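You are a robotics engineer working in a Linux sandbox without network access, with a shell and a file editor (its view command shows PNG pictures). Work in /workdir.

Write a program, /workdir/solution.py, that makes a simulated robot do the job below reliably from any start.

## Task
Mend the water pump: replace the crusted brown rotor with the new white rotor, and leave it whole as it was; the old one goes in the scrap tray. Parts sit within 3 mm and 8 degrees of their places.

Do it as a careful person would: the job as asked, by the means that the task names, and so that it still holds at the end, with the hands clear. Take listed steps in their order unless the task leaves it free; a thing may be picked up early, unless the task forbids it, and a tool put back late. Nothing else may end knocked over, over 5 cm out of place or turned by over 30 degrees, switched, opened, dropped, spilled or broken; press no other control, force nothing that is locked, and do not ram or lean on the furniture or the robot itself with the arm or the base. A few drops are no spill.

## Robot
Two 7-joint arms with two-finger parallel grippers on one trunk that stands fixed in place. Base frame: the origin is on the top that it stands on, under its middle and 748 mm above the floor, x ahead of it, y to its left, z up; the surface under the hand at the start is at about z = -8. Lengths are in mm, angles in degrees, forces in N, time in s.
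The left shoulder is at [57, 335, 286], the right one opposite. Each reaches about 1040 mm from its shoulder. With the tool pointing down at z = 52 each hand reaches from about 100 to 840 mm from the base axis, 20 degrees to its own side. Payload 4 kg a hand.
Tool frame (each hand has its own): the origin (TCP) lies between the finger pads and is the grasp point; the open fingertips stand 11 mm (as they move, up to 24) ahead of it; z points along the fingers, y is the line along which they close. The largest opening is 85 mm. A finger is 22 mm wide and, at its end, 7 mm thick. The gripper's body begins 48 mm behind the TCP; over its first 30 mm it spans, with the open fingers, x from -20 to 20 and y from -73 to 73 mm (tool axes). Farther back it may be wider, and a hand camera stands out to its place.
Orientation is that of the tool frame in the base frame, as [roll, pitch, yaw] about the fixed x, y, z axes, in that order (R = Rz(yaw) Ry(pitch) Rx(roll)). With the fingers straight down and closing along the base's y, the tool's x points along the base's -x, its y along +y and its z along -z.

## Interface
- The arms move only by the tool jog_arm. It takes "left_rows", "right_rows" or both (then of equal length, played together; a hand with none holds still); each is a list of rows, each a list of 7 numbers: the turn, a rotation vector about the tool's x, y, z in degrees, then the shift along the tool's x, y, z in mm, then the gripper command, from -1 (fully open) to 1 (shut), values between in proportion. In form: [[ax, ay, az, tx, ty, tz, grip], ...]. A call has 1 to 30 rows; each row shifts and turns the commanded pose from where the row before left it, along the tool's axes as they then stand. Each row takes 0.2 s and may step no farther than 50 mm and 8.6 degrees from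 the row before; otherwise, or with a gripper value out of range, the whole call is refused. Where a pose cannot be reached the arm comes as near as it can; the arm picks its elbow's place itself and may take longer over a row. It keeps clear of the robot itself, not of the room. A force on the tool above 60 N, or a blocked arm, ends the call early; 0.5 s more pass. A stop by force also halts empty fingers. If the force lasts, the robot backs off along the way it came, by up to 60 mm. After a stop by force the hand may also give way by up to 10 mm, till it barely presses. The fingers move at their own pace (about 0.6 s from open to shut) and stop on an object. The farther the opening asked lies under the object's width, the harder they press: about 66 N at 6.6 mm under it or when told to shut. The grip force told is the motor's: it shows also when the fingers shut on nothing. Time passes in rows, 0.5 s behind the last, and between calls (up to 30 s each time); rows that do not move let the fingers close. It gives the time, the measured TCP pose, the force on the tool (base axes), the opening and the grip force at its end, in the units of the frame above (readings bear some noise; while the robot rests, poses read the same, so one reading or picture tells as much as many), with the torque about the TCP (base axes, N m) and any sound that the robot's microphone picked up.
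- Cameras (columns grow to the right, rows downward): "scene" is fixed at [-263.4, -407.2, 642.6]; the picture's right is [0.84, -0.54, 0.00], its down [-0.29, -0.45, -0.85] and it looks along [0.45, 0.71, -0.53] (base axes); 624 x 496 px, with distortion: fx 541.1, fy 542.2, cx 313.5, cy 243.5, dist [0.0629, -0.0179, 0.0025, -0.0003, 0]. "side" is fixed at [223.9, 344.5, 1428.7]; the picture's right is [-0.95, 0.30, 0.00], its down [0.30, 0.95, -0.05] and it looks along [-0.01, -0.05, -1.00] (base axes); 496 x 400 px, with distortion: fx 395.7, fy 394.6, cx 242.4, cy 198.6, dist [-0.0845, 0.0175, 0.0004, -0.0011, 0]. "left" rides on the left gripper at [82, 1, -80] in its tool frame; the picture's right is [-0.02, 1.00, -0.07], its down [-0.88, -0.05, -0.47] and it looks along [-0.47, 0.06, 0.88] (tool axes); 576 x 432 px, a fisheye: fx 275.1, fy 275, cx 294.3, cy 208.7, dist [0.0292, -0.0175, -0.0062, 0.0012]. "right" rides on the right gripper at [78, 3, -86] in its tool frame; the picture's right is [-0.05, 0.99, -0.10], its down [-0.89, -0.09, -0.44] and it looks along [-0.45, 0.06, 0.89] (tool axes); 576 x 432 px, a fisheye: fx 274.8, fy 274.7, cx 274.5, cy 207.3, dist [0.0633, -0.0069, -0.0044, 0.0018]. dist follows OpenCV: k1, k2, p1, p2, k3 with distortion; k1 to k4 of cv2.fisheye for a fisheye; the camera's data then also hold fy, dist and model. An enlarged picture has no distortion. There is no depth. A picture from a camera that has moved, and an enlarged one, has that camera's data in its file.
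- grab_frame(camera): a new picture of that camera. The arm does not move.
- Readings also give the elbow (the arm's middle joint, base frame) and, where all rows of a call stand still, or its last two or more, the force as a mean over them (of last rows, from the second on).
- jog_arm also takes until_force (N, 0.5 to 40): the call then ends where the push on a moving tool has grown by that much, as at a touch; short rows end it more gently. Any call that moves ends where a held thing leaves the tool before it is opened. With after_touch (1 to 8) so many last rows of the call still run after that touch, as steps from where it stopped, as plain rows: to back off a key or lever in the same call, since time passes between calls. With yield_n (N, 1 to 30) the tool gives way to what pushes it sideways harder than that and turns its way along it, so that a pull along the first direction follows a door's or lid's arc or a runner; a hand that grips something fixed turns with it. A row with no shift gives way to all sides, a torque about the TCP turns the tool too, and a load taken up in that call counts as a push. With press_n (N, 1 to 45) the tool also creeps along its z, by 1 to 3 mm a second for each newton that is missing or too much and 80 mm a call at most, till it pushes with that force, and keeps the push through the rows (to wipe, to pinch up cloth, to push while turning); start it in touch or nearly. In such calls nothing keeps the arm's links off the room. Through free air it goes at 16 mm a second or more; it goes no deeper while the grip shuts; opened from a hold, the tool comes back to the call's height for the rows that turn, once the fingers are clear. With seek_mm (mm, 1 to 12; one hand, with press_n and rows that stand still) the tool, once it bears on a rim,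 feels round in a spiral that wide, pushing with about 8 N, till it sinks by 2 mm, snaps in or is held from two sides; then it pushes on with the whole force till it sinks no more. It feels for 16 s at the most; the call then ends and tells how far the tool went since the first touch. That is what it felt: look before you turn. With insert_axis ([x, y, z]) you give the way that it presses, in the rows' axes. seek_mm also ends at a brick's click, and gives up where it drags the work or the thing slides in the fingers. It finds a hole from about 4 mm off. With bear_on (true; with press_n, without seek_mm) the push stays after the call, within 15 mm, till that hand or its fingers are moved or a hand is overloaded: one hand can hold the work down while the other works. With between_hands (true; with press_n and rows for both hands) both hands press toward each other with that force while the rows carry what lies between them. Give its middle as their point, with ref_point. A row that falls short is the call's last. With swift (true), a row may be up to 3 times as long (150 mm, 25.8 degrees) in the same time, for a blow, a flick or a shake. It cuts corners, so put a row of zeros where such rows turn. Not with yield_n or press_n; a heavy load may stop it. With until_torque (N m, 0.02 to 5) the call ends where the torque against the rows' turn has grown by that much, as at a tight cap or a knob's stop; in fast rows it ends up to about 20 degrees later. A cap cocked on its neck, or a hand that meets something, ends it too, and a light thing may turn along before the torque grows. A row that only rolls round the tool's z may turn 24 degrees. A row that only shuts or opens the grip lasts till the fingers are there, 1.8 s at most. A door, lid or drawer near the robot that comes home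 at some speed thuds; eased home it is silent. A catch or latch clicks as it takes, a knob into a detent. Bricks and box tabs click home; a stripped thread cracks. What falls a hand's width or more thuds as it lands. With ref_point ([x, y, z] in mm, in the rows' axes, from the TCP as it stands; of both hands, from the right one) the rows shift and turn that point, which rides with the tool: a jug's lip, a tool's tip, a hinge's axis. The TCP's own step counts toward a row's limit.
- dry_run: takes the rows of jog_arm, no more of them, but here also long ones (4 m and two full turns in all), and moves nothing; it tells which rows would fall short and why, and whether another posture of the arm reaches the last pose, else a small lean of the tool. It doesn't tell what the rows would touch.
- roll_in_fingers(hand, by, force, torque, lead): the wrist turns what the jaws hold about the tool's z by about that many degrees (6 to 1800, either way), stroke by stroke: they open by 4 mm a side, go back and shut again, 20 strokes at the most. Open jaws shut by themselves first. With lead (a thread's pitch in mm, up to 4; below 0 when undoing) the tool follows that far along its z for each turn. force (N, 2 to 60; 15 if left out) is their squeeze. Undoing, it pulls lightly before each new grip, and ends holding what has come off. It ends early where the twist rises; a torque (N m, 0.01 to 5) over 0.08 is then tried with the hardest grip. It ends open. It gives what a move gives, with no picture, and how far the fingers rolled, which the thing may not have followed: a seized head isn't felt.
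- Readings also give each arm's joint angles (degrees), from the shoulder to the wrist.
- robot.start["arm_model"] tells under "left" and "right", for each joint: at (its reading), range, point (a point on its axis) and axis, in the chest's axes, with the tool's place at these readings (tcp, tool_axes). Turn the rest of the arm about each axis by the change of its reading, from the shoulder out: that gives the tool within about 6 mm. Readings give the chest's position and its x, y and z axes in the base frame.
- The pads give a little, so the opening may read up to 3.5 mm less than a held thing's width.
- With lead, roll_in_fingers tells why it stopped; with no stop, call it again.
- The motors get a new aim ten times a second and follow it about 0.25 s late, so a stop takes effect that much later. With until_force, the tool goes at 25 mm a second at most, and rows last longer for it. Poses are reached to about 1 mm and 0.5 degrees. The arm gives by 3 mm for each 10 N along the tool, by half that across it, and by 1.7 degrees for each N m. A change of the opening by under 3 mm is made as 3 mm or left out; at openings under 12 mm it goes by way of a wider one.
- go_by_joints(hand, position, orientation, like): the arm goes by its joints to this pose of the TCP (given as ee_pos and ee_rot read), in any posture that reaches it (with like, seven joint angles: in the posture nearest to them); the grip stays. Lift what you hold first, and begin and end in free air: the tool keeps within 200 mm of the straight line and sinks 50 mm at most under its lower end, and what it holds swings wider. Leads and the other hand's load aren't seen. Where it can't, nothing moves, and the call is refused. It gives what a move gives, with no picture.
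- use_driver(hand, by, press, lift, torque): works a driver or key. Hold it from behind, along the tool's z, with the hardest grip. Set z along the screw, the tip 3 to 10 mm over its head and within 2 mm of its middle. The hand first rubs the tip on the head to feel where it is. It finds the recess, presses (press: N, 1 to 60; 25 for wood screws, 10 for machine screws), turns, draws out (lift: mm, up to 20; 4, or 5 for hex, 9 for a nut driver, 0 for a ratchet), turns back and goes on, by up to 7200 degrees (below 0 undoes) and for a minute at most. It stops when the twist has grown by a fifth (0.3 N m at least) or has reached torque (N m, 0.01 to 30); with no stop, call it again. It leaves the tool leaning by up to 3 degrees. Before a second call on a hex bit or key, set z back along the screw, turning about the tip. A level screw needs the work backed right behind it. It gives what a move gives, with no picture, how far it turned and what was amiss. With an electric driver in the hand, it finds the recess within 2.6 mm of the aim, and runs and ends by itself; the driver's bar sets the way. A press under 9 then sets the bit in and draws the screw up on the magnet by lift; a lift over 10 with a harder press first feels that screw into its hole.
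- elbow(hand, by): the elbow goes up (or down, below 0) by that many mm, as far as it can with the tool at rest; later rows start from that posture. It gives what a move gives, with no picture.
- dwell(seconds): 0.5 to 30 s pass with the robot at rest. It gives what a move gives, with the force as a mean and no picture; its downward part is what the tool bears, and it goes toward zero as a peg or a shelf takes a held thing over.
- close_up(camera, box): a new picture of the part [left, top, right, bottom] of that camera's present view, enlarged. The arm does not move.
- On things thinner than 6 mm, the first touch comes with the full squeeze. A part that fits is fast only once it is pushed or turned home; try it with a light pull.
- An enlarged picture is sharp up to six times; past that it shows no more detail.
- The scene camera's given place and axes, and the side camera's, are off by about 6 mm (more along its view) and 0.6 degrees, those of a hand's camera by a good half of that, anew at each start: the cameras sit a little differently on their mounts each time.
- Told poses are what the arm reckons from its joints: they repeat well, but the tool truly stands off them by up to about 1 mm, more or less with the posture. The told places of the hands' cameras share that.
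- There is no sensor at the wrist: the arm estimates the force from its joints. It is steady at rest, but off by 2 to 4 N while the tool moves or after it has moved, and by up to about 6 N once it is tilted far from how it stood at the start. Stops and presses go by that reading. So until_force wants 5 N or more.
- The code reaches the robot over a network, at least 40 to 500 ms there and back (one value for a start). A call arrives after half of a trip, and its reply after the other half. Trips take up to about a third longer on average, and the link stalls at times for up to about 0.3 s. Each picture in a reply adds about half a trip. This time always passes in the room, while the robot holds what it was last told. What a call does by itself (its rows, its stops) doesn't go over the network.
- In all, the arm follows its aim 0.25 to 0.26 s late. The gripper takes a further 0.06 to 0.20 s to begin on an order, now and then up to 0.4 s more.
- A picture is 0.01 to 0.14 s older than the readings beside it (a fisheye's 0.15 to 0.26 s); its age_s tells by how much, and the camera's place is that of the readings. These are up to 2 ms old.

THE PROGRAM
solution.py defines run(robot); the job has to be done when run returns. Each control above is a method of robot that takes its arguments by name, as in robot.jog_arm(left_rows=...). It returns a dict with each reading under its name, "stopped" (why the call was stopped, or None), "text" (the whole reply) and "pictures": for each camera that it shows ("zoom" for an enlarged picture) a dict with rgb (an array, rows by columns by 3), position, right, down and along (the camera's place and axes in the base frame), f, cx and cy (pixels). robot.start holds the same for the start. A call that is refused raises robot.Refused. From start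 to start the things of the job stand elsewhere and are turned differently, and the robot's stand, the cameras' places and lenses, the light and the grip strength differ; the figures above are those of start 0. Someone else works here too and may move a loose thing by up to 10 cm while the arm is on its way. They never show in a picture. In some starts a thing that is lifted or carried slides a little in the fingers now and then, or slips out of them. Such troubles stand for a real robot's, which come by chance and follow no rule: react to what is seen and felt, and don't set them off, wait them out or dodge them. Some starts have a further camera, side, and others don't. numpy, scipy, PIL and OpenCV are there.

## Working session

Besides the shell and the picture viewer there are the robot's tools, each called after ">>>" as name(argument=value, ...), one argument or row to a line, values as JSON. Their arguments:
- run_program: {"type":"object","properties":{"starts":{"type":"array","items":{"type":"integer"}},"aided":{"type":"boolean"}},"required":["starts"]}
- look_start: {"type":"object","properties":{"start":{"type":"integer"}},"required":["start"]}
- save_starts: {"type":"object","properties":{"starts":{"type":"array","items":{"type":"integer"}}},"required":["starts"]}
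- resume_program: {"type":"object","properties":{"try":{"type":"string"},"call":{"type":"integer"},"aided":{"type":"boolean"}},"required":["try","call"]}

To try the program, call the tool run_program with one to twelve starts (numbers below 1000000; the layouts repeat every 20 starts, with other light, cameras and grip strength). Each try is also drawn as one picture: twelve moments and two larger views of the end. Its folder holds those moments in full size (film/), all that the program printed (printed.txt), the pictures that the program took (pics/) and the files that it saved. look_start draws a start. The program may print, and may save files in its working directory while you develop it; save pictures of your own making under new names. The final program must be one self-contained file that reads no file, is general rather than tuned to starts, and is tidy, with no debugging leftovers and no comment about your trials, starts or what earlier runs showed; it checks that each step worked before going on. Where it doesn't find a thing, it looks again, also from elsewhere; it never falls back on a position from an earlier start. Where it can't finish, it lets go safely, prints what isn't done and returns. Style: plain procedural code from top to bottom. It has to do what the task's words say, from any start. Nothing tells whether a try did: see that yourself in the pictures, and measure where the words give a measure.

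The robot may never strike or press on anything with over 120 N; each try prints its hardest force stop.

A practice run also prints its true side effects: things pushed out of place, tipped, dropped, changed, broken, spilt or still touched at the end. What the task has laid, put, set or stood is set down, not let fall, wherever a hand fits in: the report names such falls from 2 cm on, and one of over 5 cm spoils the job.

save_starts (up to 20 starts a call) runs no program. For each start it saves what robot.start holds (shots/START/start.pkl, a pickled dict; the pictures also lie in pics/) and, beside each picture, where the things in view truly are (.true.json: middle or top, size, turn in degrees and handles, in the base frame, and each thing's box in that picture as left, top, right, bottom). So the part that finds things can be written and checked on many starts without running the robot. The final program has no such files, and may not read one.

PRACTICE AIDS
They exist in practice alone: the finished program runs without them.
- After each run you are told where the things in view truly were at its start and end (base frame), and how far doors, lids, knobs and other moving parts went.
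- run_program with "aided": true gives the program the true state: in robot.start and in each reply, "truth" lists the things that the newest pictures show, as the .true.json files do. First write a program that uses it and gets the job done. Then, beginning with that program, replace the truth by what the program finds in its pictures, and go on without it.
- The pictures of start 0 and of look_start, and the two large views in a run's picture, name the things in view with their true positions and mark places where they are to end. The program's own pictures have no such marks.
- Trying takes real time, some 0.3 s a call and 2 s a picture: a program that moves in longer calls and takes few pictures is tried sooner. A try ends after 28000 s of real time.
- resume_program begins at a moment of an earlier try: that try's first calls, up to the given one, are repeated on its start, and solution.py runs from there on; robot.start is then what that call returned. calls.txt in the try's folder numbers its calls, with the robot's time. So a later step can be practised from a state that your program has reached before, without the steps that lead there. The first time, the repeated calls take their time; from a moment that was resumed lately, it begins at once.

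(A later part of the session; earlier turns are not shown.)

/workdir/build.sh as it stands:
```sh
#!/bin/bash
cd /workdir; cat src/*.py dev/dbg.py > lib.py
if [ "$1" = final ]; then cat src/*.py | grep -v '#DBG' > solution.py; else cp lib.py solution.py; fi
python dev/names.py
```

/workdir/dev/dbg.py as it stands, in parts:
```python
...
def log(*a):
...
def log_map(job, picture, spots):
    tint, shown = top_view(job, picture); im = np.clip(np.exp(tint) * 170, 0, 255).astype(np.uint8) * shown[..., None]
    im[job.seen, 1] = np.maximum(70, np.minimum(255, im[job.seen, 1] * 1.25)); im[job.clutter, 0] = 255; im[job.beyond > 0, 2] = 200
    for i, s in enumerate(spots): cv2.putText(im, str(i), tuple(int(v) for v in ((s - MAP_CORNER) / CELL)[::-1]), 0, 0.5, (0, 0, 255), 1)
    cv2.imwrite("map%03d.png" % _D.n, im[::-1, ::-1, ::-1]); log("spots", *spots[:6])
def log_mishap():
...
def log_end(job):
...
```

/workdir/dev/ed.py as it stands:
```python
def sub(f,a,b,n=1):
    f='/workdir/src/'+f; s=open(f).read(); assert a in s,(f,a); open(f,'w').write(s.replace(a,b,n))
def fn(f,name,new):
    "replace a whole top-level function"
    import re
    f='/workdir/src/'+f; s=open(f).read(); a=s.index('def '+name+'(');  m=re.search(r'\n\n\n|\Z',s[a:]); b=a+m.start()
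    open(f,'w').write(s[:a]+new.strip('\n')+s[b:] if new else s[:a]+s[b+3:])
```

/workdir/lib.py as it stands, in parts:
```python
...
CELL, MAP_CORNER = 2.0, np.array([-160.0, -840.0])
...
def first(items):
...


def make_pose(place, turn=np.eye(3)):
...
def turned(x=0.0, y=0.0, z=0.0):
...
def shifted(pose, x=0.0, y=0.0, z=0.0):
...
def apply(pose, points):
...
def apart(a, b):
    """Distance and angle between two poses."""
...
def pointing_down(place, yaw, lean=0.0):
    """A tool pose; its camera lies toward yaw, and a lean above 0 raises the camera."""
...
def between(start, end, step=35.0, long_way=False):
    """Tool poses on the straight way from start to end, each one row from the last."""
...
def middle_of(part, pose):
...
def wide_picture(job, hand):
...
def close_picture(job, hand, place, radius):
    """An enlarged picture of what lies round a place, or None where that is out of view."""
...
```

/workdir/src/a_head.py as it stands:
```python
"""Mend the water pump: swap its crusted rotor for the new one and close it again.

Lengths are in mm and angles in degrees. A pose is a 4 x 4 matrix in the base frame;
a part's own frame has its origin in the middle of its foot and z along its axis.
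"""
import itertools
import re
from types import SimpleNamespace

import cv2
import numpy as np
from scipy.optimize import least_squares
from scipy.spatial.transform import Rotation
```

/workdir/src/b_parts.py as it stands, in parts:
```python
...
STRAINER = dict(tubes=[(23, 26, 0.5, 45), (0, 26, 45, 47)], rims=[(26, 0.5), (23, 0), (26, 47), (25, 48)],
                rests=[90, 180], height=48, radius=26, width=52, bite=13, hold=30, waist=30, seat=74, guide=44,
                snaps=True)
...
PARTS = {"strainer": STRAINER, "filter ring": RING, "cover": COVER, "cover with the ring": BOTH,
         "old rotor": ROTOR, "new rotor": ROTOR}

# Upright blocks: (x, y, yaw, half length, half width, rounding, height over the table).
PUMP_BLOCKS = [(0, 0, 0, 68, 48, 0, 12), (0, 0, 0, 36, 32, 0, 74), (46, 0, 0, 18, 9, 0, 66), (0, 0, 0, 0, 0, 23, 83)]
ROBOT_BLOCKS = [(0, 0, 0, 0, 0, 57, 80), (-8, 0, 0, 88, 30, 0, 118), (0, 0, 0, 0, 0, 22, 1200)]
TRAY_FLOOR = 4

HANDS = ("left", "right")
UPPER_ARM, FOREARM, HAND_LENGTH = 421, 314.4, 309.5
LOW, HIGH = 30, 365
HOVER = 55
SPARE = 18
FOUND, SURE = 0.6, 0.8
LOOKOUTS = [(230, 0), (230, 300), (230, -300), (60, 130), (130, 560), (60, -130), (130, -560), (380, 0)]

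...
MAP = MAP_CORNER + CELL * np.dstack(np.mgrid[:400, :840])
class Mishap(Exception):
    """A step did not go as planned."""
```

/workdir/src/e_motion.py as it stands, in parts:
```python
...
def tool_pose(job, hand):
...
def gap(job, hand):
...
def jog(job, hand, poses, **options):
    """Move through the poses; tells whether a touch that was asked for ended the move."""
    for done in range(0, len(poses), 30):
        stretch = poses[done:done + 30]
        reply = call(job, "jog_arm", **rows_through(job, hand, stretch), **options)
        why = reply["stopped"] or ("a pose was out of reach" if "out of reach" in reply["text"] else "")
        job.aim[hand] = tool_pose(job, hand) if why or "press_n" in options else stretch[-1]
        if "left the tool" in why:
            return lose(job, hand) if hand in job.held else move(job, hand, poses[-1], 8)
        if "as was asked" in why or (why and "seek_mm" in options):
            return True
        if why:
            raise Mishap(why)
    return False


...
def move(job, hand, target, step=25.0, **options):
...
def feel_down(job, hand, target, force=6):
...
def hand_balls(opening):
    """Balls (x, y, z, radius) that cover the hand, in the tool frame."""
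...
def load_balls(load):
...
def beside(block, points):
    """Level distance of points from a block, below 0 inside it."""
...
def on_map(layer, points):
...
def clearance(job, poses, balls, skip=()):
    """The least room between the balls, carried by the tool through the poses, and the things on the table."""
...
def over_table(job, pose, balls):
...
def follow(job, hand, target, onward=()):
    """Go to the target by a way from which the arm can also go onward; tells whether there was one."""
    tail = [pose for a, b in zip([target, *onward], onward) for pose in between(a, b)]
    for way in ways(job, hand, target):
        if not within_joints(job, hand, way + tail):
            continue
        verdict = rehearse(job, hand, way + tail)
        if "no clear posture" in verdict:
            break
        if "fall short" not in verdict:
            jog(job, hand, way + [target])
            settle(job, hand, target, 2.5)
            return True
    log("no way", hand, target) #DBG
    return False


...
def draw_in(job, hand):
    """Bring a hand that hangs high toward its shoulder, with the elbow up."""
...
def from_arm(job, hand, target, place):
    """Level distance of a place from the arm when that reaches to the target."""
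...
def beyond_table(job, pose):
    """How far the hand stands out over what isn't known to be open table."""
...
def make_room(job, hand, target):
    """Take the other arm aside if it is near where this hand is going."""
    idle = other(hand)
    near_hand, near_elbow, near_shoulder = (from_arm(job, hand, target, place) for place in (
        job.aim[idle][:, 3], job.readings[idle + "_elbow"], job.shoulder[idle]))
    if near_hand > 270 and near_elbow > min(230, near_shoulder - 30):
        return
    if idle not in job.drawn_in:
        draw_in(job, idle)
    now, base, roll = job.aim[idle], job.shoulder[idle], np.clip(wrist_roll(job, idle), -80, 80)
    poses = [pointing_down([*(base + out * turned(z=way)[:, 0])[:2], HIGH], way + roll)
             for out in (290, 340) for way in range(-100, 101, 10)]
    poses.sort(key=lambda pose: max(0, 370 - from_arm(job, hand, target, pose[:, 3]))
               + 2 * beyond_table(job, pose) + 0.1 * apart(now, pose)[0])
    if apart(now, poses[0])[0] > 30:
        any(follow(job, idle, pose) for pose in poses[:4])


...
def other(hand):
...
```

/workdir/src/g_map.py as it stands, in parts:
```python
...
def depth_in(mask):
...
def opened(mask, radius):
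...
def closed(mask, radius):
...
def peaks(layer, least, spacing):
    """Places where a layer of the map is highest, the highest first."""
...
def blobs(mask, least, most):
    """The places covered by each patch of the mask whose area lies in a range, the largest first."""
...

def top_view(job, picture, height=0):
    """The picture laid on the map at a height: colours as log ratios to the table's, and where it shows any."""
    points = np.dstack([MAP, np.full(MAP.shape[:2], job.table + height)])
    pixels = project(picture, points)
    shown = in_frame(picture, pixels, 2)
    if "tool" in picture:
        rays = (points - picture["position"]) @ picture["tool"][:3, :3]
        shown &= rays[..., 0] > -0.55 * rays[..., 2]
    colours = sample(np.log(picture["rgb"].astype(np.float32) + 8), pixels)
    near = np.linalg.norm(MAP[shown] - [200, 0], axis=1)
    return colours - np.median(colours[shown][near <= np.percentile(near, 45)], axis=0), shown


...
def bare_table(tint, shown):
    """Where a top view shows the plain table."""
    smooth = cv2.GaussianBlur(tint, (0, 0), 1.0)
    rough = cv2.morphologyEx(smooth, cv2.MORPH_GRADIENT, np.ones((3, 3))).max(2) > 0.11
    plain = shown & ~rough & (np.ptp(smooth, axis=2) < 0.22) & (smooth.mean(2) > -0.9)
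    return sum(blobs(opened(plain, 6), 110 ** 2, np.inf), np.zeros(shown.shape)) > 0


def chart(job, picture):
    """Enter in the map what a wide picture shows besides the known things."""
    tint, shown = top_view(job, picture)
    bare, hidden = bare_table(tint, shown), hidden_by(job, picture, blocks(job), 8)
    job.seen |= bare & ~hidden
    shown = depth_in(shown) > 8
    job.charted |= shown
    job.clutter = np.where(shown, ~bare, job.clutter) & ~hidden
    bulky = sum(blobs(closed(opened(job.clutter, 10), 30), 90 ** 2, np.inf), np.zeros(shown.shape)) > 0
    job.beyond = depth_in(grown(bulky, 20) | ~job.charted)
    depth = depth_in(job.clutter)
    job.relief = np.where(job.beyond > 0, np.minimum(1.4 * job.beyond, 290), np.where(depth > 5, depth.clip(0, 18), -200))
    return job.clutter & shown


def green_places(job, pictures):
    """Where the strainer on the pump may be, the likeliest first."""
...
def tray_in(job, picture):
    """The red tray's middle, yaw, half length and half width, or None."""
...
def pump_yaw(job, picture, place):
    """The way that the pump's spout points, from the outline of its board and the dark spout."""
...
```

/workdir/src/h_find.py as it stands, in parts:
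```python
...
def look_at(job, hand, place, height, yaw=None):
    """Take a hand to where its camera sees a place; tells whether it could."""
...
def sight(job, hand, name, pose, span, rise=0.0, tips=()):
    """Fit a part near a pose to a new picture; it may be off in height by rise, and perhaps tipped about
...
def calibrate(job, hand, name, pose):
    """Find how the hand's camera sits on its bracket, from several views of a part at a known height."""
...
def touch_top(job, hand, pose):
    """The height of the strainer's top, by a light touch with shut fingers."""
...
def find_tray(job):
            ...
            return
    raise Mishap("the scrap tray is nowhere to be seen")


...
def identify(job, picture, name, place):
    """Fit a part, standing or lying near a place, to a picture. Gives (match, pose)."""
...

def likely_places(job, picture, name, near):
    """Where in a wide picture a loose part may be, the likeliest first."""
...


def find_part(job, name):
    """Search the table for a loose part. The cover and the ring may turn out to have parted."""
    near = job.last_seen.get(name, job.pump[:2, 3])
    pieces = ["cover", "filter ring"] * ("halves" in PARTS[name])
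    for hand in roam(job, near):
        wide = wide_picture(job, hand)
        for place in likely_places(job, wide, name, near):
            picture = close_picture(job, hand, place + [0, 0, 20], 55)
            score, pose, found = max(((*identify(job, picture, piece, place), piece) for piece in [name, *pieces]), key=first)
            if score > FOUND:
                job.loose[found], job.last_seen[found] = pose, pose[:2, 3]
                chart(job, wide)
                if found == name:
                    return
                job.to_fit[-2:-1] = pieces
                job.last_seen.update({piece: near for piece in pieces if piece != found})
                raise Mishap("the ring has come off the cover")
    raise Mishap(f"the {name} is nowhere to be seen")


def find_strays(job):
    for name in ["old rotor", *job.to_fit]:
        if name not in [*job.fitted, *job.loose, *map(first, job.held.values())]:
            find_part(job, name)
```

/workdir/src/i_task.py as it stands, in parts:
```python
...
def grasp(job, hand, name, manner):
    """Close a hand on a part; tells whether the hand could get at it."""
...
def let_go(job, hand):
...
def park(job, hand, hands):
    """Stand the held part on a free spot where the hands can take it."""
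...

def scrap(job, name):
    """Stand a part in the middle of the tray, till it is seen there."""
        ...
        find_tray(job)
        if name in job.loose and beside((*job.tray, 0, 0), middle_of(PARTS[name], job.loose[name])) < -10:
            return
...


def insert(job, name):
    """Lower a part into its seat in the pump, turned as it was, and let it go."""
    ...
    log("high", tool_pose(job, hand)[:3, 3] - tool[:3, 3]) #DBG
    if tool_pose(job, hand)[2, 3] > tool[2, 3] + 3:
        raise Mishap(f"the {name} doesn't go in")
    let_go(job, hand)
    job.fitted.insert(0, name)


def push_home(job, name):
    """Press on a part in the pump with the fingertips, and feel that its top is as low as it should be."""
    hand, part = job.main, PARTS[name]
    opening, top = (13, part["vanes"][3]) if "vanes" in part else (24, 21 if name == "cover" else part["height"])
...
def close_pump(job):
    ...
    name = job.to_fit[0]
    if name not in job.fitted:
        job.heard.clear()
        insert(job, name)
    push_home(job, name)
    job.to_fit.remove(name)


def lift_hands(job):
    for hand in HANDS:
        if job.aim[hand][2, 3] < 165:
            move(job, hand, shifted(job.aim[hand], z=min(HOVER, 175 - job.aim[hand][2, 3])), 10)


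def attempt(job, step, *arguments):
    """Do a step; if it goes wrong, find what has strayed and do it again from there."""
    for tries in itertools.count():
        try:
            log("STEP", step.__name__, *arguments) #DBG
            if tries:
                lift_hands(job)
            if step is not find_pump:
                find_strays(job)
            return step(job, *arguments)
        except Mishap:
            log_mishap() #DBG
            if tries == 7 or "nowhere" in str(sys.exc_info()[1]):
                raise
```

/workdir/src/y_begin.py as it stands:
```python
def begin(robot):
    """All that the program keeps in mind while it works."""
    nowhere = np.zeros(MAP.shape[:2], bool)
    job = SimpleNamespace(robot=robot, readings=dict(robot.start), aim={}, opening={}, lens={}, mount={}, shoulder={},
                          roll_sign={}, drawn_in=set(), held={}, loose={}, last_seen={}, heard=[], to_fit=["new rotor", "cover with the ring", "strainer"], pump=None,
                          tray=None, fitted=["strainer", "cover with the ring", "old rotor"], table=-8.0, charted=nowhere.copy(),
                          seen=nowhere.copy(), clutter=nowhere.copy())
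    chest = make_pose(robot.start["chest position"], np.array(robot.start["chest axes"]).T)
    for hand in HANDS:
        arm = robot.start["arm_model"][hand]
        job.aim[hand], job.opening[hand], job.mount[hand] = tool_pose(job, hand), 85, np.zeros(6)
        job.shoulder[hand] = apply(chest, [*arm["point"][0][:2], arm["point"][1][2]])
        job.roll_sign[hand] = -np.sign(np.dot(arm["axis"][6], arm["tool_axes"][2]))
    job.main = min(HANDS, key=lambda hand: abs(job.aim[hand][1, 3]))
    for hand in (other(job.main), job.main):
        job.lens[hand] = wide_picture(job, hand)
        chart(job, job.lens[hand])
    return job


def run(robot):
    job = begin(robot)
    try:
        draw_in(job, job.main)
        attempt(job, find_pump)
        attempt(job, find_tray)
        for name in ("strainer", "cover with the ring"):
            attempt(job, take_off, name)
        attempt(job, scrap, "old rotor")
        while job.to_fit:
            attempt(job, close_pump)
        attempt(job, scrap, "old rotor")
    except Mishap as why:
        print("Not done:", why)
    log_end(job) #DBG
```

View /workdir/pics/m.png

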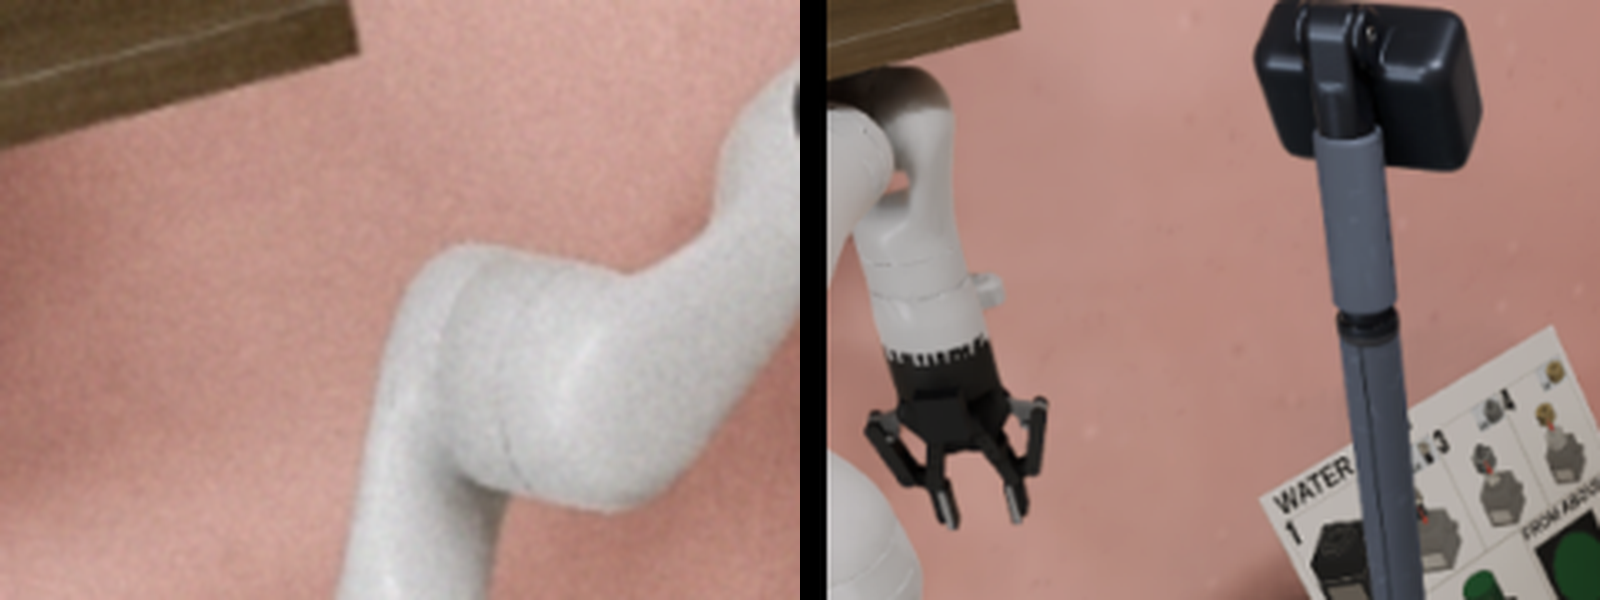

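```bash
cd /workdir && cp -r src src_015 && cd dev && python - <<'E'
from ed import *
sub('b_parts.py','LOW, HIGH = 30, 365','LOW, CRUISE, HIGH = 30, 220, 365')
sub('b_parts.py','''    """A step did not go as planned."""
''','''    """A step did not go as planned."""


class Missing(Mishap):
    """A thing can't be found anywhere."""
''')
sub('e_motion.py','''        if why:
            raise Mishap(why)
''','''        if "blocked" in why:
            job.bumps.append(job.aim[hand][:3, 3])
        if why:
            raise Mishap(why)
''')
fn('e_motion.py','ways','''
def nears_bump(job, way):
    """Whether a way leads back to where an arm was once blocked."""
    distances = [np.linalg.norm(np.array(way)[:, :3, 3] - bump, axis=1) for bump in job.bumps]
    return any(distance.min() < min(70, distance[0] - 5) for distance in distances)


def ways(job, hand, target):
    """Clear ways up, across and down to the target."""
    start, base = job.aim[hand], job.shoulder[hand][:2]
    balls = np.vstack([hand_balls(gap(job, hand)), load_balls(job.held.get(hand))])
    heights = sorted(pose[2, 3] + max(0, LOW - over_table(job, pose, balls)) for pose in (start, target))
    sides = [pose[:2, 3] - base for pose in (start, target)]
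    outward = sum(side / np.linalg.norm(side) for side in sides)
    middle = (start[:2, 3] + target[:2, 3]) / 2
    vias = [middle, base + 300 * outward / np.linalg.norm(outward), middle + [90, 0], np.array([280, 0.15 * base[1]])]
    wanted = min(15, clearance(job, [start, target], balls) - 1)
    for via, long_way in itertools.product(vias, (False, True)):
        for height in np.clip(CRUISE, *heights) + np.array([0, 30, 60, 100, 160]):
            up, down = (shifted(pose, z=height - pose[2, 3]) for pose in (start, target))
            across = between(up, down, long_way=long_way)
            if via is not middle:
                turning = make_pose([*via, height], across[(len(across) - 1) // 2][:3, :3])
                across = between(up, turning) + between(turning, down)
            way = between(start, up) + across + between(down, target)
            if clearance(job, way, balls) >= wanted and not nears_bump(job, [start] + way):
                yield way
                break
''')
sub('e_motion.py','''    tail = [pose for a, b''','''    if apart(job.aim[hand], tool_pose(job, hand))[0] > 3:
        job.aim[hand] = tool_pose(job, hand)
    tail = [pose for a, b''')
sub('e_motion.py','''    poses = [pointing_down([*(base + out * turned(z=way)[:, 0])[:2], HIGH], way + roll)
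             for out in (290, 340) for way in range(-100, 101, 10)]
    poses.sort(key=lambda pose: max(0, 370 - from_arm(job, hand, target, pose[:, 3]))
               + 2 * beyond_table(job, pose) + 0.1 * apart(now, pose)[0])
''','''    poses = [pointing_down([*(base + out * turned(z=way)[:, 0])[:2], height], way + roll)
             for out in (290, 340) for way in range(-100, 101, 10) for height in (CRUISE, HIGH)]
    poses = [pose for pose in poses if clearance(job, [pose], hand_balls(85)) > 25]
    poses.sort(key=lambda pose: max(0, 370 - from_arm(job, hand, target, pose[:, 3]))
               + 2 * beyond_table(job, pose) + 0.1 * apart(now, pose)[0] + 0.4 * pose[2, 3])
''')
fn('h_find.py','roam','''
def roam(job, near, *others):
    """Take a camera over some places, round the first and over the rest of the table; yields the hand that looks."""
    around = [near + 110 * turned(z=way)[:2, 0] for way in (180, 90, -90, 0)]
    farther = sorted(LOOKOUTS, key=lambda place: np.linalg.norm(near - place))
    for place in [near, *others, *around, *farther]:
        hands = [hand for hand in (job.main, other(job.main)) if hand not in job.held]
        hands.sort(key=lambda hand: np.linalg.norm(job.shoulder[hand][:2] - place) > 720)
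        for hand in hands:
            if look_at(job, hand, [*place, job.table], 310):
                yield hand
                break
''')
fn('h_find.py','find_pump','''
def hand_for(job, place):
    return min(HANDS, key=lambda hand: abs(np.linalg.norm(job.shoulder[hand][:2] - place[:2]) - 500))


def spot_pump(job):
    """The rough pose of the green strainer on the pump."""
    fixed = [picture for camera, picture in job.robot.start["pictures"].items() if camera not in HANDS]
    guesses = green_places(job, fixed + list(job.lens.values()))[:2] or [np.array(LOOKOUTS[0])]
    job.main, job.pump = hand_for(job, guesses[0]), None
    for hand in roam(job, *guesses):
        picture = wide_picture(job, hand)
        job.tray = tray_in(job, picture) or job.tray
        for place in green_places(job, [picture])[:3]:
            score, pose = sight(job, hand, "strainer", make_pose([*place, job.table + STRAINER["seat"]]), 24)
            if score > FOUND:
                job.pump = make_pose(pose[:3, 3], turned(z=pump_yaw(job, picture, pose[:2, 3])))
                chart(job, picture)
                return pose
        chart(job, picture)
    raise Missing("the pump is nowhere to be seen")


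def find_pump(job):
    """Find the pump's exact place, and with it the table's height."""
    pose, seat = spot_pump(job), STRAINER["seat"]
    job.main = hand_for(job, pose[:, 3])
    for height in (260, 130):
        if not look_at(job, job.main, pose[:3, 3], height):
            raise Mishap("the pump is out of reach")
        score, pose = sight(job, job.main, "strainer", pose, 15, 5)
        if score < FOUND:
            raise Mishap("the pump isn't where it seemed to be")
    job.table = touch_top(job, job.main, pose) - seat - STRAINER["height"]
    place = calibrate(job, job.main, "strainer", make_pose([*pose[:2, 3], job.table + seat]))[:2, 3]
    look_at(job, job.main, [*place, job.table], 310)
    picture = wide_picture(job, job.main)
    job.pump = make_pose([*place, job.table], turned(z=pump_yaw(job, picture, place)))
    chart(job, picture)
    log("pump", job.pump, "table", job.table) #DBG
''')
sub('h_find.py','raise Mishap("the scrap tray is nowhere','raise Missing("the scrap tray is nowhere')
fn('h_find.py','likely_places','''
def nooks(job):
    """Places in the tray and on the pump's board, which the map doesn't show."""
    x, y, yaw, length, width = job.tray
    corners = np.array([[a, b, 1] for a in (-1, 1) for b in (-1, 1)])
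    return [*apply(make_pose([x, y, job.table], turned(z=yaw)), corners * [0.4 * length, 0.4 * width, TRAY_FLOOR]),
            *apply(job.pump, corners * [55, 22, BOARD])]


def likely_places(job, picture, name, near, tried):
    """Where in a wide picture a loose part may be, the likeliest first."""
    radius, eye = PARTS[name]["radius"], np.array(picture["position"])
    depth = depth_in(chart(job, picture))
    alone = patches(job.clutter, 18 ** 2, 100 ** 2)
    doubt = abs(depth - radius - 3) + 0.2 * job.beyond - 6 * job.seen - 8 * alone
    choices = [(on_map(doubt, spot), np.r_[spot + (eye[:2] - spot) * radius / (eye[2] - job.table), job.table])
               for spot in peaks(depth, 9, 45)]
    if name in job.last_seen:
        choices += [(6, place) for place in nooks(job) if np.linalg.norm(place[:2] - near) < 150]
    choices = [(odds + 0.02 * np.linalg.norm(place[:2] - near)
                + 8 * sum(np.linalg.norm(place - old) < 25 for old in tried), place) for odds, place in choices]
    return [place for odds, place in sorted(choices, key=first)[:4] if odds < 18]


def back_in_pump(job, name):
    """Whether a part that was lost over the pump has dropped into its seat."""
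    seat = shifted(job.pump, z=PARTS[name]["seat"])
    if not look_at(job, job.main, middle_of(PARTS[name], seat), 110):
        return False
    job.fitted.append(name)
    if sight(job, job.main, name, seat, 3)[0] < FOUND + 0.1:
        job.fitted.remove(name)
    return name in job.fitted
''')
fn('h_find.py','find_part','''
def find_part(job, name):
    """Search the table for a loose part. The cover and the ring may turn out to have parted."""
    near, tried = job.last_seen.get(name, job.pump[:2, 3]), []
    pieces = ["cover", "filter ring"] * ("halves" in PARTS[name])
    if name in job.last_seen and np.linalg.norm(near - job.pump[:2, 3]) < 40 and back_in_pump(job, name):
        return
    for hand in roam(job, near):
        wide = wide_picture(job, hand)
        for place in likely_places(job, wide, name, near, tried):
            tried.append(place)
            picture = close_picture(job, hand, place + [0, 0, 20], 55)
            score, pose, found = max(((*identify(job, picture, piece, place), piece) for piece in [name, *pieces]),
                                     key=first)
            if score > FOUND:
                job.loose[found], job.last_seen[found] = pose, pose[:2, 3]
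                chart(job, wide)
                if found == name:
                    return
                job.to_fit[-2:-1] = pieces
                job.last_seen.update({piece: near for piece in pieces if piece != found})
                raise Mishap("the ring has come off the cover")
    raise Missing(f"the {name} is nowhere to be seen")
''')
sub('b_parts.py','PUMP_BLOCKS = [(0, 0, 0, 68, 48, 0, 12), (0, 0, 0, 36, 32, 0, 74), (46, 0, 0, 18, 9, 0, 66), (0, 0, 0, 0, 0, 23, 83)]',
'''PUMP_BLOCKS = [(0, 0, 0, 68, 48, 0, BOARD), (0, 0, 0, 36, 32, 0, 74), (46, 0, 0, 18, 9, 0, 66),
               (0, 0, 0, 0, 0, 23, 83)]''')
sub('b_parts.py','TRAY_FLOOR = 4\n','')
sub('b_parts.py','# Upright blocks','BOARD, TRAY_FLOOR = 12, 4\n\n# Upright blocks')
sub('g_map.py','''def top_view(''','''def patches(mask, least, most=np.inf):
    return sum(blobs(mask, least, most), np.zeros(mask.shape)) > 0


def top_view(''')
sub('g_map.py','sum(blobs(opened(plain, 6), 110 ** 2, np.inf), np.zeros(shown.shape)) > 0','patches(opened(plain, 6), 110 ** 2)')
sub('g_map.py','sum(blobs(closed(opened(job.clutter, 10), 30), 90 ** 2, np.inf), np.zeros(shown.shape)) > 0','patches(closed(opened(job.clutter, 10), 30), 90 ** 2)')
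sub('i_task.py','''    if tool_pose(job, hand)[2, 3] > tool[2, 3] + 3:
        raise Mishap(f"the {name} doesn't go in")
''','''    if tool_pose(job, hand)[2, 3] > tool[2, 3] + 3:
        jog(job, hand, [job.aim[hand]] * 10, press_n=9, seek_mm=4)
        miss = tool_pose(job, hand)[:3, 3] - tool[:3, 3]
        log("sought", miss) #DBG
        if miss[2] > 3:
            raise Mishap(f"the {name} doesn't go in")
        job.pump[:2, 3] += miss[:2] / 2
        move(job, hand, shifted(job.aim[hand], z=3))
''')
sub('i_task.py','''    if name not in job.fitted:
        job.heard.clear()
        insert(job, name)
''','''    job.heard.clear()
    insert(job, name)
''')
fn('i_task.py','lift_hands','''
def lift_hands(job):
    for hand in HANDS:
        job.aim[hand] = tool_pose(job, hand)
        if job.aim[hand][2, 3] < CRUISE - 20:
            move(job, hand, shifted(job.aim[hand], z=min(HOVER, CRUISE - job.aim[hand][2, 3])), 8)
''')
fn('i_task.py','attempt','''
def attempt(job, step, *arguments):
    """Do a step; if it goes wrong, find what has strayed and do it again from there."""
    for tries in range(1, TRIES + 1):
        try:
            log("STEP", step.__name__, *arguments) #DBG
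            if tries > 1:
                lift_hands(job)
            if step not in (find_pump, find_tray):
                find_strays(job)
            step(job, *arguments)
            return
        except Mishap as mishap:
            log_mishap() #DBG
            if tries == TRIES or isinstance(mishap, Missing):
                raise


def withdraw(job):
    """Set down whatever is still held, and take the hands clear."""
    for hand in list(job.held):
        with suppress(Mishap):
            lift_hands(job)
            park(job, hand, [hand])
    for hand in list(job.held):
        with suppress(Mishap):
            feel_down(job, hand, shifted(job.aim[hand], z=job.table - job.aim[hand][2, 3]))
            let_go(job, hand)
    with suppress(Mishap):
        lift_hands(job)
''')
sub('a_head.py','import re\n','import re\nfrom contextlib import suppress\n')
sub('b_parts.py','SPARE = 18\n','SPARE = 18\nTRIES = 8\n')
open('/workdir/src/y_begin.py','w').write('''def begin(robot):
    """All that the program keeps in mind while it works."""
    nowhere = np.zeros(MAP.shape[:2], bool)
    job = SimpleNamespace(
        robot=robot, readings=dict(robot.start), heard=[], bumps=[], drawn_in=set(),
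        aim={}, opening={}, lens={}, mount={}, shoulder={}, roll_sign={},
        table=-8.0, pump=None, tray=None, charted=nowhere.copy(), seen=nowhere.copy(), clutter=nowhere.copy(),
        held={}, loose={}, last_seen={}, fitted=["strainer", "cover with the ring", "old rotor"],
        to_fit=["new rotor", "cover with the ring", "strainer"])
    chest = make_pose(robot.start["chest position"], np.array(robot.start["chest axes"]).T)
    for hand in HANDS:
        arm = robot.start["arm_model"][hand]
        job.aim[hand], job.opening[hand], job.mount[hand] = tool_pose(job, hand), 85, np.zeros(6)
        job.shoulder[hand] = apply(chest, [*arm["point"][0][:2], arm["point"][1][2]])
        job.roll_sign[hand] = -np.sign(np.dot(arm["axis"][6], arm["tool_axes"][2]))
    job.main = min(HANDS, key=lambda hand: abs(job.aim[hand][1, 3]))
    for hand in (other(job.main), job.main):
        job.lens[hand] = wide_picture(job, hand)
        job.tray = tray_in(job, job.lens[hand]) or job.tray
        chart(job, job.lens[hand])
    return job


def run(robot):
    job = begin(robot)
    try:
        draw_in(job, job.main)
        attempt(job, find_pump)
        attempt(job, find_tray)
        for name in ("strainer", "cover with the ring"):
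            attempt(job, take_off, name)
        attempt(job, scrap, "old rotor")
        while job.to_fit:
            attempt(job, close_pump)
        attempt(job, scrap, "old rotor")
        print("The pump is mended and the old rotor is in the scrap tray.")
    except Mishap as why:
        undone = ["the old rotor isn't in the scrap tray"] * (not in_tray(job, "old rotor"))
        undone += [f"the {name} isn't fitted" for name in job.to_fit]
        print(f"Stopped, as {why}. Not done: {'; '.join(undone) or 'the last check'}.")
    withdraw(job)
    log_end(job) #DBG
''')
sub('i_task.py','''        if name in job.loose and beside((*job.tray, 0, 0), middle_of(PARTS[name], job.loose[name])) < -10:''','''        if in_tray(job, name):''')
sub('i_task.py','''def scrap(job''','''def in_tray(job, name):
    return name in job.loose and beside((*job.tray, 0, 0), middle_of(PARTS[name], job.loose[name])) < -10


def scrap(job''')
import glob
for f in glob.glob('/workdir/src/*.py'):
    s=open(f).read().strip('\n')+'\n'
    open(f,'w').write(s+('' if 'y_begin' in f else '\n' if 'a_head' in f else '\n\n'))
E
cd /workdir; sed -i '1i\\n' dev/dbg.py; ./build.sh; cat dev/viz.py | head -20; cat dev/t7.py | head -30
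```

```text
unused {'log_map'}
import sys,json,pickle,glob
sys.path.insert(0,'/workdir')
from lib import *
import lib
from PIL import Image
np.set_printoptions(precision=2,suppress=True,linewidth=170)
def loadpic(f):
    p=json.load(open(f[:-4]+'.json'))
    p={k:(np.array(v) if isinstance(v,list) else v) for k,v in p.items()}
    p['rgb']=np.array(Image.open(f).convert('RGB')); return p
def draw(part,pose,pic,txt='',gain=1.0,up=1):
    im=np.clip(pic['rgb']*gain,0,255).astype(np.uint8)
    if up>1: im=cv2.resize(im,None,fx=up,fy=up,interpolation=cv2.INTER_CUBIC)
    if pose is not None:
        pts,n,f,cl=nearest_edges(part,pose,pic,0.4)
        for u,c in zip(project(pic,apply(pose,pts)),cl):
            cv2.circle(im,(int(round(((u[0]+.5)*up-.5)*16)),int(round(((u[1]+.5)*up-.5)*16))),20,(0,255,255) if c>0.4 else (255,0,0),-1,cv2.LINE_AA,4)
    cv2.putText(im,txt,(4,26),0,0.8,(255,255,0),2)
    return im
def sheet(ims,cols=3,size=576,out='/workdir/pics/m.png'):
from show import *
import time
lib.log=print; lib.log_fit=lambda *a:0
ims=[]
for k in range(24,32):
    f=loadfit('013_start3',k); t=time.time()
    s,p=identify(f.job,f.p,f.name,f.guess[:3,3]); print(k,round(s,2),middle_of(ROTOR,p),tilt_of(p),time.time()-t)
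    ims.append(draw(ROTOR,p,f.p,'%.2f'%s,1.3))
sheet(ims,4,400)
```

```bash
cd /workdir/dev && python - <<'E'
from ed import *
sub('h_find.py','job.fitted.append(name)','job.fitted.insert(0, name)')
fn('i_task.py','take_off','''
def open_pump(job):
    """Pull off what lies over the old rotor, from the top down, and stand it on the table."""
    for hand in list(job.held):
        park(job, hand, [hand])
    for name in job.fitted[:-1]:
        if not grasp(job, job.main, name, "straight"):
            raise Mishap(f"the {name} is out of reach")
        park(job, job.main, [job.main])
''')
sub('y_begin.py','''        for name in ("strainer", "cover with the ring"):
            attempt(job, take_off, name)
''','''        attempt(job, open_pump)
''')
sub('h_find.py','''    return [place for odds, place in sorted''','''    log_map(job, picture, [np.r_[p[:2], o] for o, p in sorted(choices, key=first)[:8]]) #DBG
    return [place for odds, place in sorted''')
s=open('dbg.py').read().replace('((s - MAP_CORNER)','((s[:2] - MAP_CORNER)'); open('dbg.py','w').write(s)
E
cd ..; ./build.sh; cat > dev/t8.py <<'E'
from viz import *
class R:
    Refused=ValueError
    def __init__(s,st): s.start=st
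    def grab_frame(s,camera): return dict(s.start,text='')
lib.log_call=lambda *a:0
for n in range(40):
    st=pickle.load(open(f'/workdir/shots/{n}/start.pkl','rb')); job=begin(R(st))
    T={t['name']:t for f in glob.glob(f'/workdir/shots/{n}/pics/*.true.json') for t in (lambda j:j if isinstance(j,list) else j.get('things',[]))(json.load(open(f)))}
    fixed=[p for c,p in st['pictures'].items() if c not in HANDS]
    print(n,T.get('strainer',{}).get('centre'),[tuple(map(int,g)) for g in green_places(job,fixed+list(job.lens.values()))[:3]],[tuple(map(int,g)) for g in green_places(job,fixed)[:2]],'tray',T.get('scrap tray',{}).get('centre'),job.tray and np.round(job.tray[:2]))
E
cd dev; python t8.py
```

```text
unused set()
0 [244.0, 227.0, 90.0] [(244, 228), (428, 478), (452, 200)] [(242, 230), (428, 478)] tray [319.0, -64.0, 5.0] [319. -70.]
1 [274.0, 106.0, 95.0] [(258, 106), (436, -40), (474, 82)] [(264, 106), (424, -52)] tray None None
2 [209.0, 118.0, 96.0] [(204, 124), (422, 76), (422, -56)] [(204, 124), (432, 76)] tray [206.0, -155.0, 13.0] [ 207. -156.]
3 [211.0, 98.0, 91.0] [(220, 102), (400, 14), (426, 156)] [(216, 104), (404, 14)] tray [220.0, -134.0, 6.0] [ 224. -128.]
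4 [254.0, -65.0, 89.0] [(250, -86), (400, -2), (470, -66)] [(246, -78), (400, -2)] tray None [ 209. -303.]
5 [220.0, 191.0, 95.0] [(218, 188), (400, 232), (426, 98)] [(222, 178), (414, 222)] tray [173.0, -35.0, 11.0] [171. -32.]
6 None [(220, 118), (452, 88), (470, 186)] [(222, 114), (484, 184)] tray None [ 205. -203.]
7 [199.0, 104.0, 93.0] [(202, 110), (440, 90), (442, -38)] [(198, 114), (448, 94)] tray [231.0, -178.0, 10.0] None
8 [212.0, 263.0, 96.0] [(214, 266), (374, 374), (394, 220)] [(216, 268), (388, 376)] tray [136.0, -65.0, 11.0] None
9 [167.0, -94.0, 91.0] [(170, -96), (414, -106), (366, -4)] [(170, -96), (420, -106)] tray [243.0, -393.0, 6.0] [ 243. -401.]
10 [201.0, 130.0, 95.0] [(202, 134), (400, 100), (404, 248)] [(202, 134), (402, 104)] tray None [ 199. -214.]
11 [250.0, -278.0, 96.0] [(250, -274), (388, -176), (334, -54)] [(246, -274), (334, -54)] tray [279.0, -564.0, 12.0] [ 283. -568.]
12 [185.0, 130.0, 90.0] [(190, 128), (420, 266), (412, 122)] [(188, 130), (432, 266)] tray [256.0, -206.0, 5.0] [ 258. -203.]
13 [165.0, 140.0, 96.0] [(170, 136), (266, 412), (340, 308)] [(170, 134), (266, 412)] tray [182.0, -52.0, 11.0] [181. -57.]
14 [241.0, -169.0, 92.0] [(244, -164), (460, -72), (544, -170)] [(244, -164), (466, -66)] tray [353.0, -383.0, 8.0] [ 355. -386.]
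15 [239.0, 26.0, 93.0] [(244, 32), (456, 48), (414, 168)] [(246, 34), (414, 168)] tray [255.0, -273.0, 8.0] [ 257. -271.]
16 [194.0, 90.0, 95.0] [(204, 90), (164, 120), (456, 30)] [(176, 108), (216, 78)] tray None None
17 None [(268, 194), (300, 236), (422, 182)] [(272, 194), (414, 182)] tray None [202. -73.]
18 None [(262, 96), (312, 96), (432, -46)] [(278, 96), (428, -66)] tray None [ 264. -134.]
19 None [(188, 110), (414, 234), (412, 94)] [(182, 110), (424, 232)] tray None [ 190. -166.]
20 [244.0, 227.0, 90.0] [(238, 228), (478, 366), (436, 506)] [(234, 226), (482, 366)] tray [319.0, -64.0, 5.0] [314. -65.]
21 [274.0, 106.0, 95.0] [(260, 106), (308, 92), (442, -28)] [(272, 104), (448, -20)] tray [122.0, -123.0, 11.0] None
22 [209.0, 118.0, 96.0] [(208, 114), (422, 64), (424, -60)] [(208, 106), (428, 58)] tray [206.0, -155.0, 13.0] [ 195. -155.]
23 [211.0, 98.0, 91.0] [(214, 98), (400, 12), (426, 152)] [(214, 104), (406, 12)] tray [220.0, -134.0, 6.0] [ 228. -133.]
24 [254.0, -65.0, 89.0] [(250, -72), (402, 8), (474, -72)] [(250, -74), (402, 8)] tray [204.0, -301.0, 4.0] [ 210. -297.]
25 [220.0, 191.0, 95.0] [(218, 192), (358, 342), (404, 232)] [(220, 190), (408, 232)] tray [173.0, -35.0, 11.0] None
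26 [223.0, 120.0, 90.0] [(226, 116), (448, 40), (474, 182)] [(222, 116), (446, 32)] tray None [ 218. -200.]
27 [199.0, 104.0, 93.0] [(202, 100), (440, 76), (434, -52)] [(200, 102), (412, 192)] tray [231.0, -178.0, 10.0] [ 233. -180.]
28 [212.0, 263.0, 96.0] [(216, 266), (336, 492), (382, 372)] [(218, 260), (338, 500)] tray [136.0, -65.0, 11.0] None
29 [167.0, -94.0, 91.0] [(170, -106), (362, -8), (406, -114)] [(170, -106), (362, -8)] tray [243.0, -393.0, 6.0] [ 248. -391.]
30 [201.0, 130.0, 95.0] [(206, 130), (404, 246), (402, 106)] [(202, 122), (416, 240)] tray [193.0, -214.0, 11.0] [ 196. -214.]
31 [250.0, -278.0, 96.0] [(250, -278), (394, -176), (338, -54)] [(250, -274), (338, -54)] tray [279.0, -564.0, 12.0] [ 284. -570.]
32 [185.0, 130.0, 90.0] [(186, 128), (418, 262), (418, 116)] [(184, 130), (378, 352)] tray [256.0, -206.0, 5.0] [ 252. -205.]
33 [165.0, 140.0, 96.0] [(164, 144), (348, 304), (344, 218)] [(164, 144), (342, 326)] tray [182.0, -52.0, 11.0] None
34 [241.0, -169.0, 92.0] [(244, -168), (370, 14), (460, -76)] [(244, -164), (370, 14)] tray [353.0, -383.0, 8.0] [ 358. -375.]
35 [239.0, 26.0, 93.0] [(238, 24), (390, 154), (444, 42)] [(234, 24), (386, 160)] tray [255.0, -273.0, 8.0] [ 256. -268.]
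36 [194.0, 90.0, 95.0] [(198, 94), (450, 22), (484, 152)] [(196, 94), (458, 22)] tray [102.0, -174.0, 11.0] None
37 None [(266, 194), (316, 194), (436, 192)] [(276, 190), (444, 196)] tray None [201. -73.]
38 None [(260, 102), (436, -42), (474, 96)] [(264, 104), (422, -12)] tray None [ 261. -130.]
39 None [(196, 114), (426, 240), (424, 96)] [(192, 116), (432, 96)] tray None None
```

```bash
cd /workdir && python - <<'E'
import json,glob,collections
S=collections.defaultdict(collections.Counter)
for f in glob.glob('shots/*/pics/*.true.json'):
    j=json.load(open(f))
    for t in (j if isinstance(j,list) else j.get('things',[])): S[t['name']][tuple(t.get('size',()))]+=1
for k,v in S.items(): print(k,v.most_common(6))
E
```

```text
new white rotor [((28.0, 28.0, 48.0), 132)]
filter ring [((42.0, 42.0, 18.0), 104)]
chamber cover [((44.0, 44.0, 36.0), 112)]
strainer [((52.0, 52.0, 48.0), 132)]
pump scrap [((109.0, 85.0), 16), ((104.0, 78.0), 8), ((103.0, 89.0), 8), ((99.0, 81.0), 8), ((113.0, 85.0), 8), ((97.0, 87.0), 8)]
pump leaflet [((450.0, 206.0, 284.0), 16), ((454.0, 208.0, 287.0), 8), ((402.0, 184.0, 254.0), 8), ((449.0, 206.0, 283.0), 8), ((439.0, 201.0, 277.0), 8), ((411.0, 189.0, 260.0), 8)]
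rotor rest [((60.0, 60.0, 16.0), 52)]
scrap tray [((110.0, 84.0, 26.0), 8), ((109.0, 95.0, 27.0), 8), ((105.0, 87.0, 27.0), 8), ((119.0, 91.0, 28.0), 8), ((103.0, 93.0, 27.0), 8), ((111.0, 85.0, 30.0), 8)]
```

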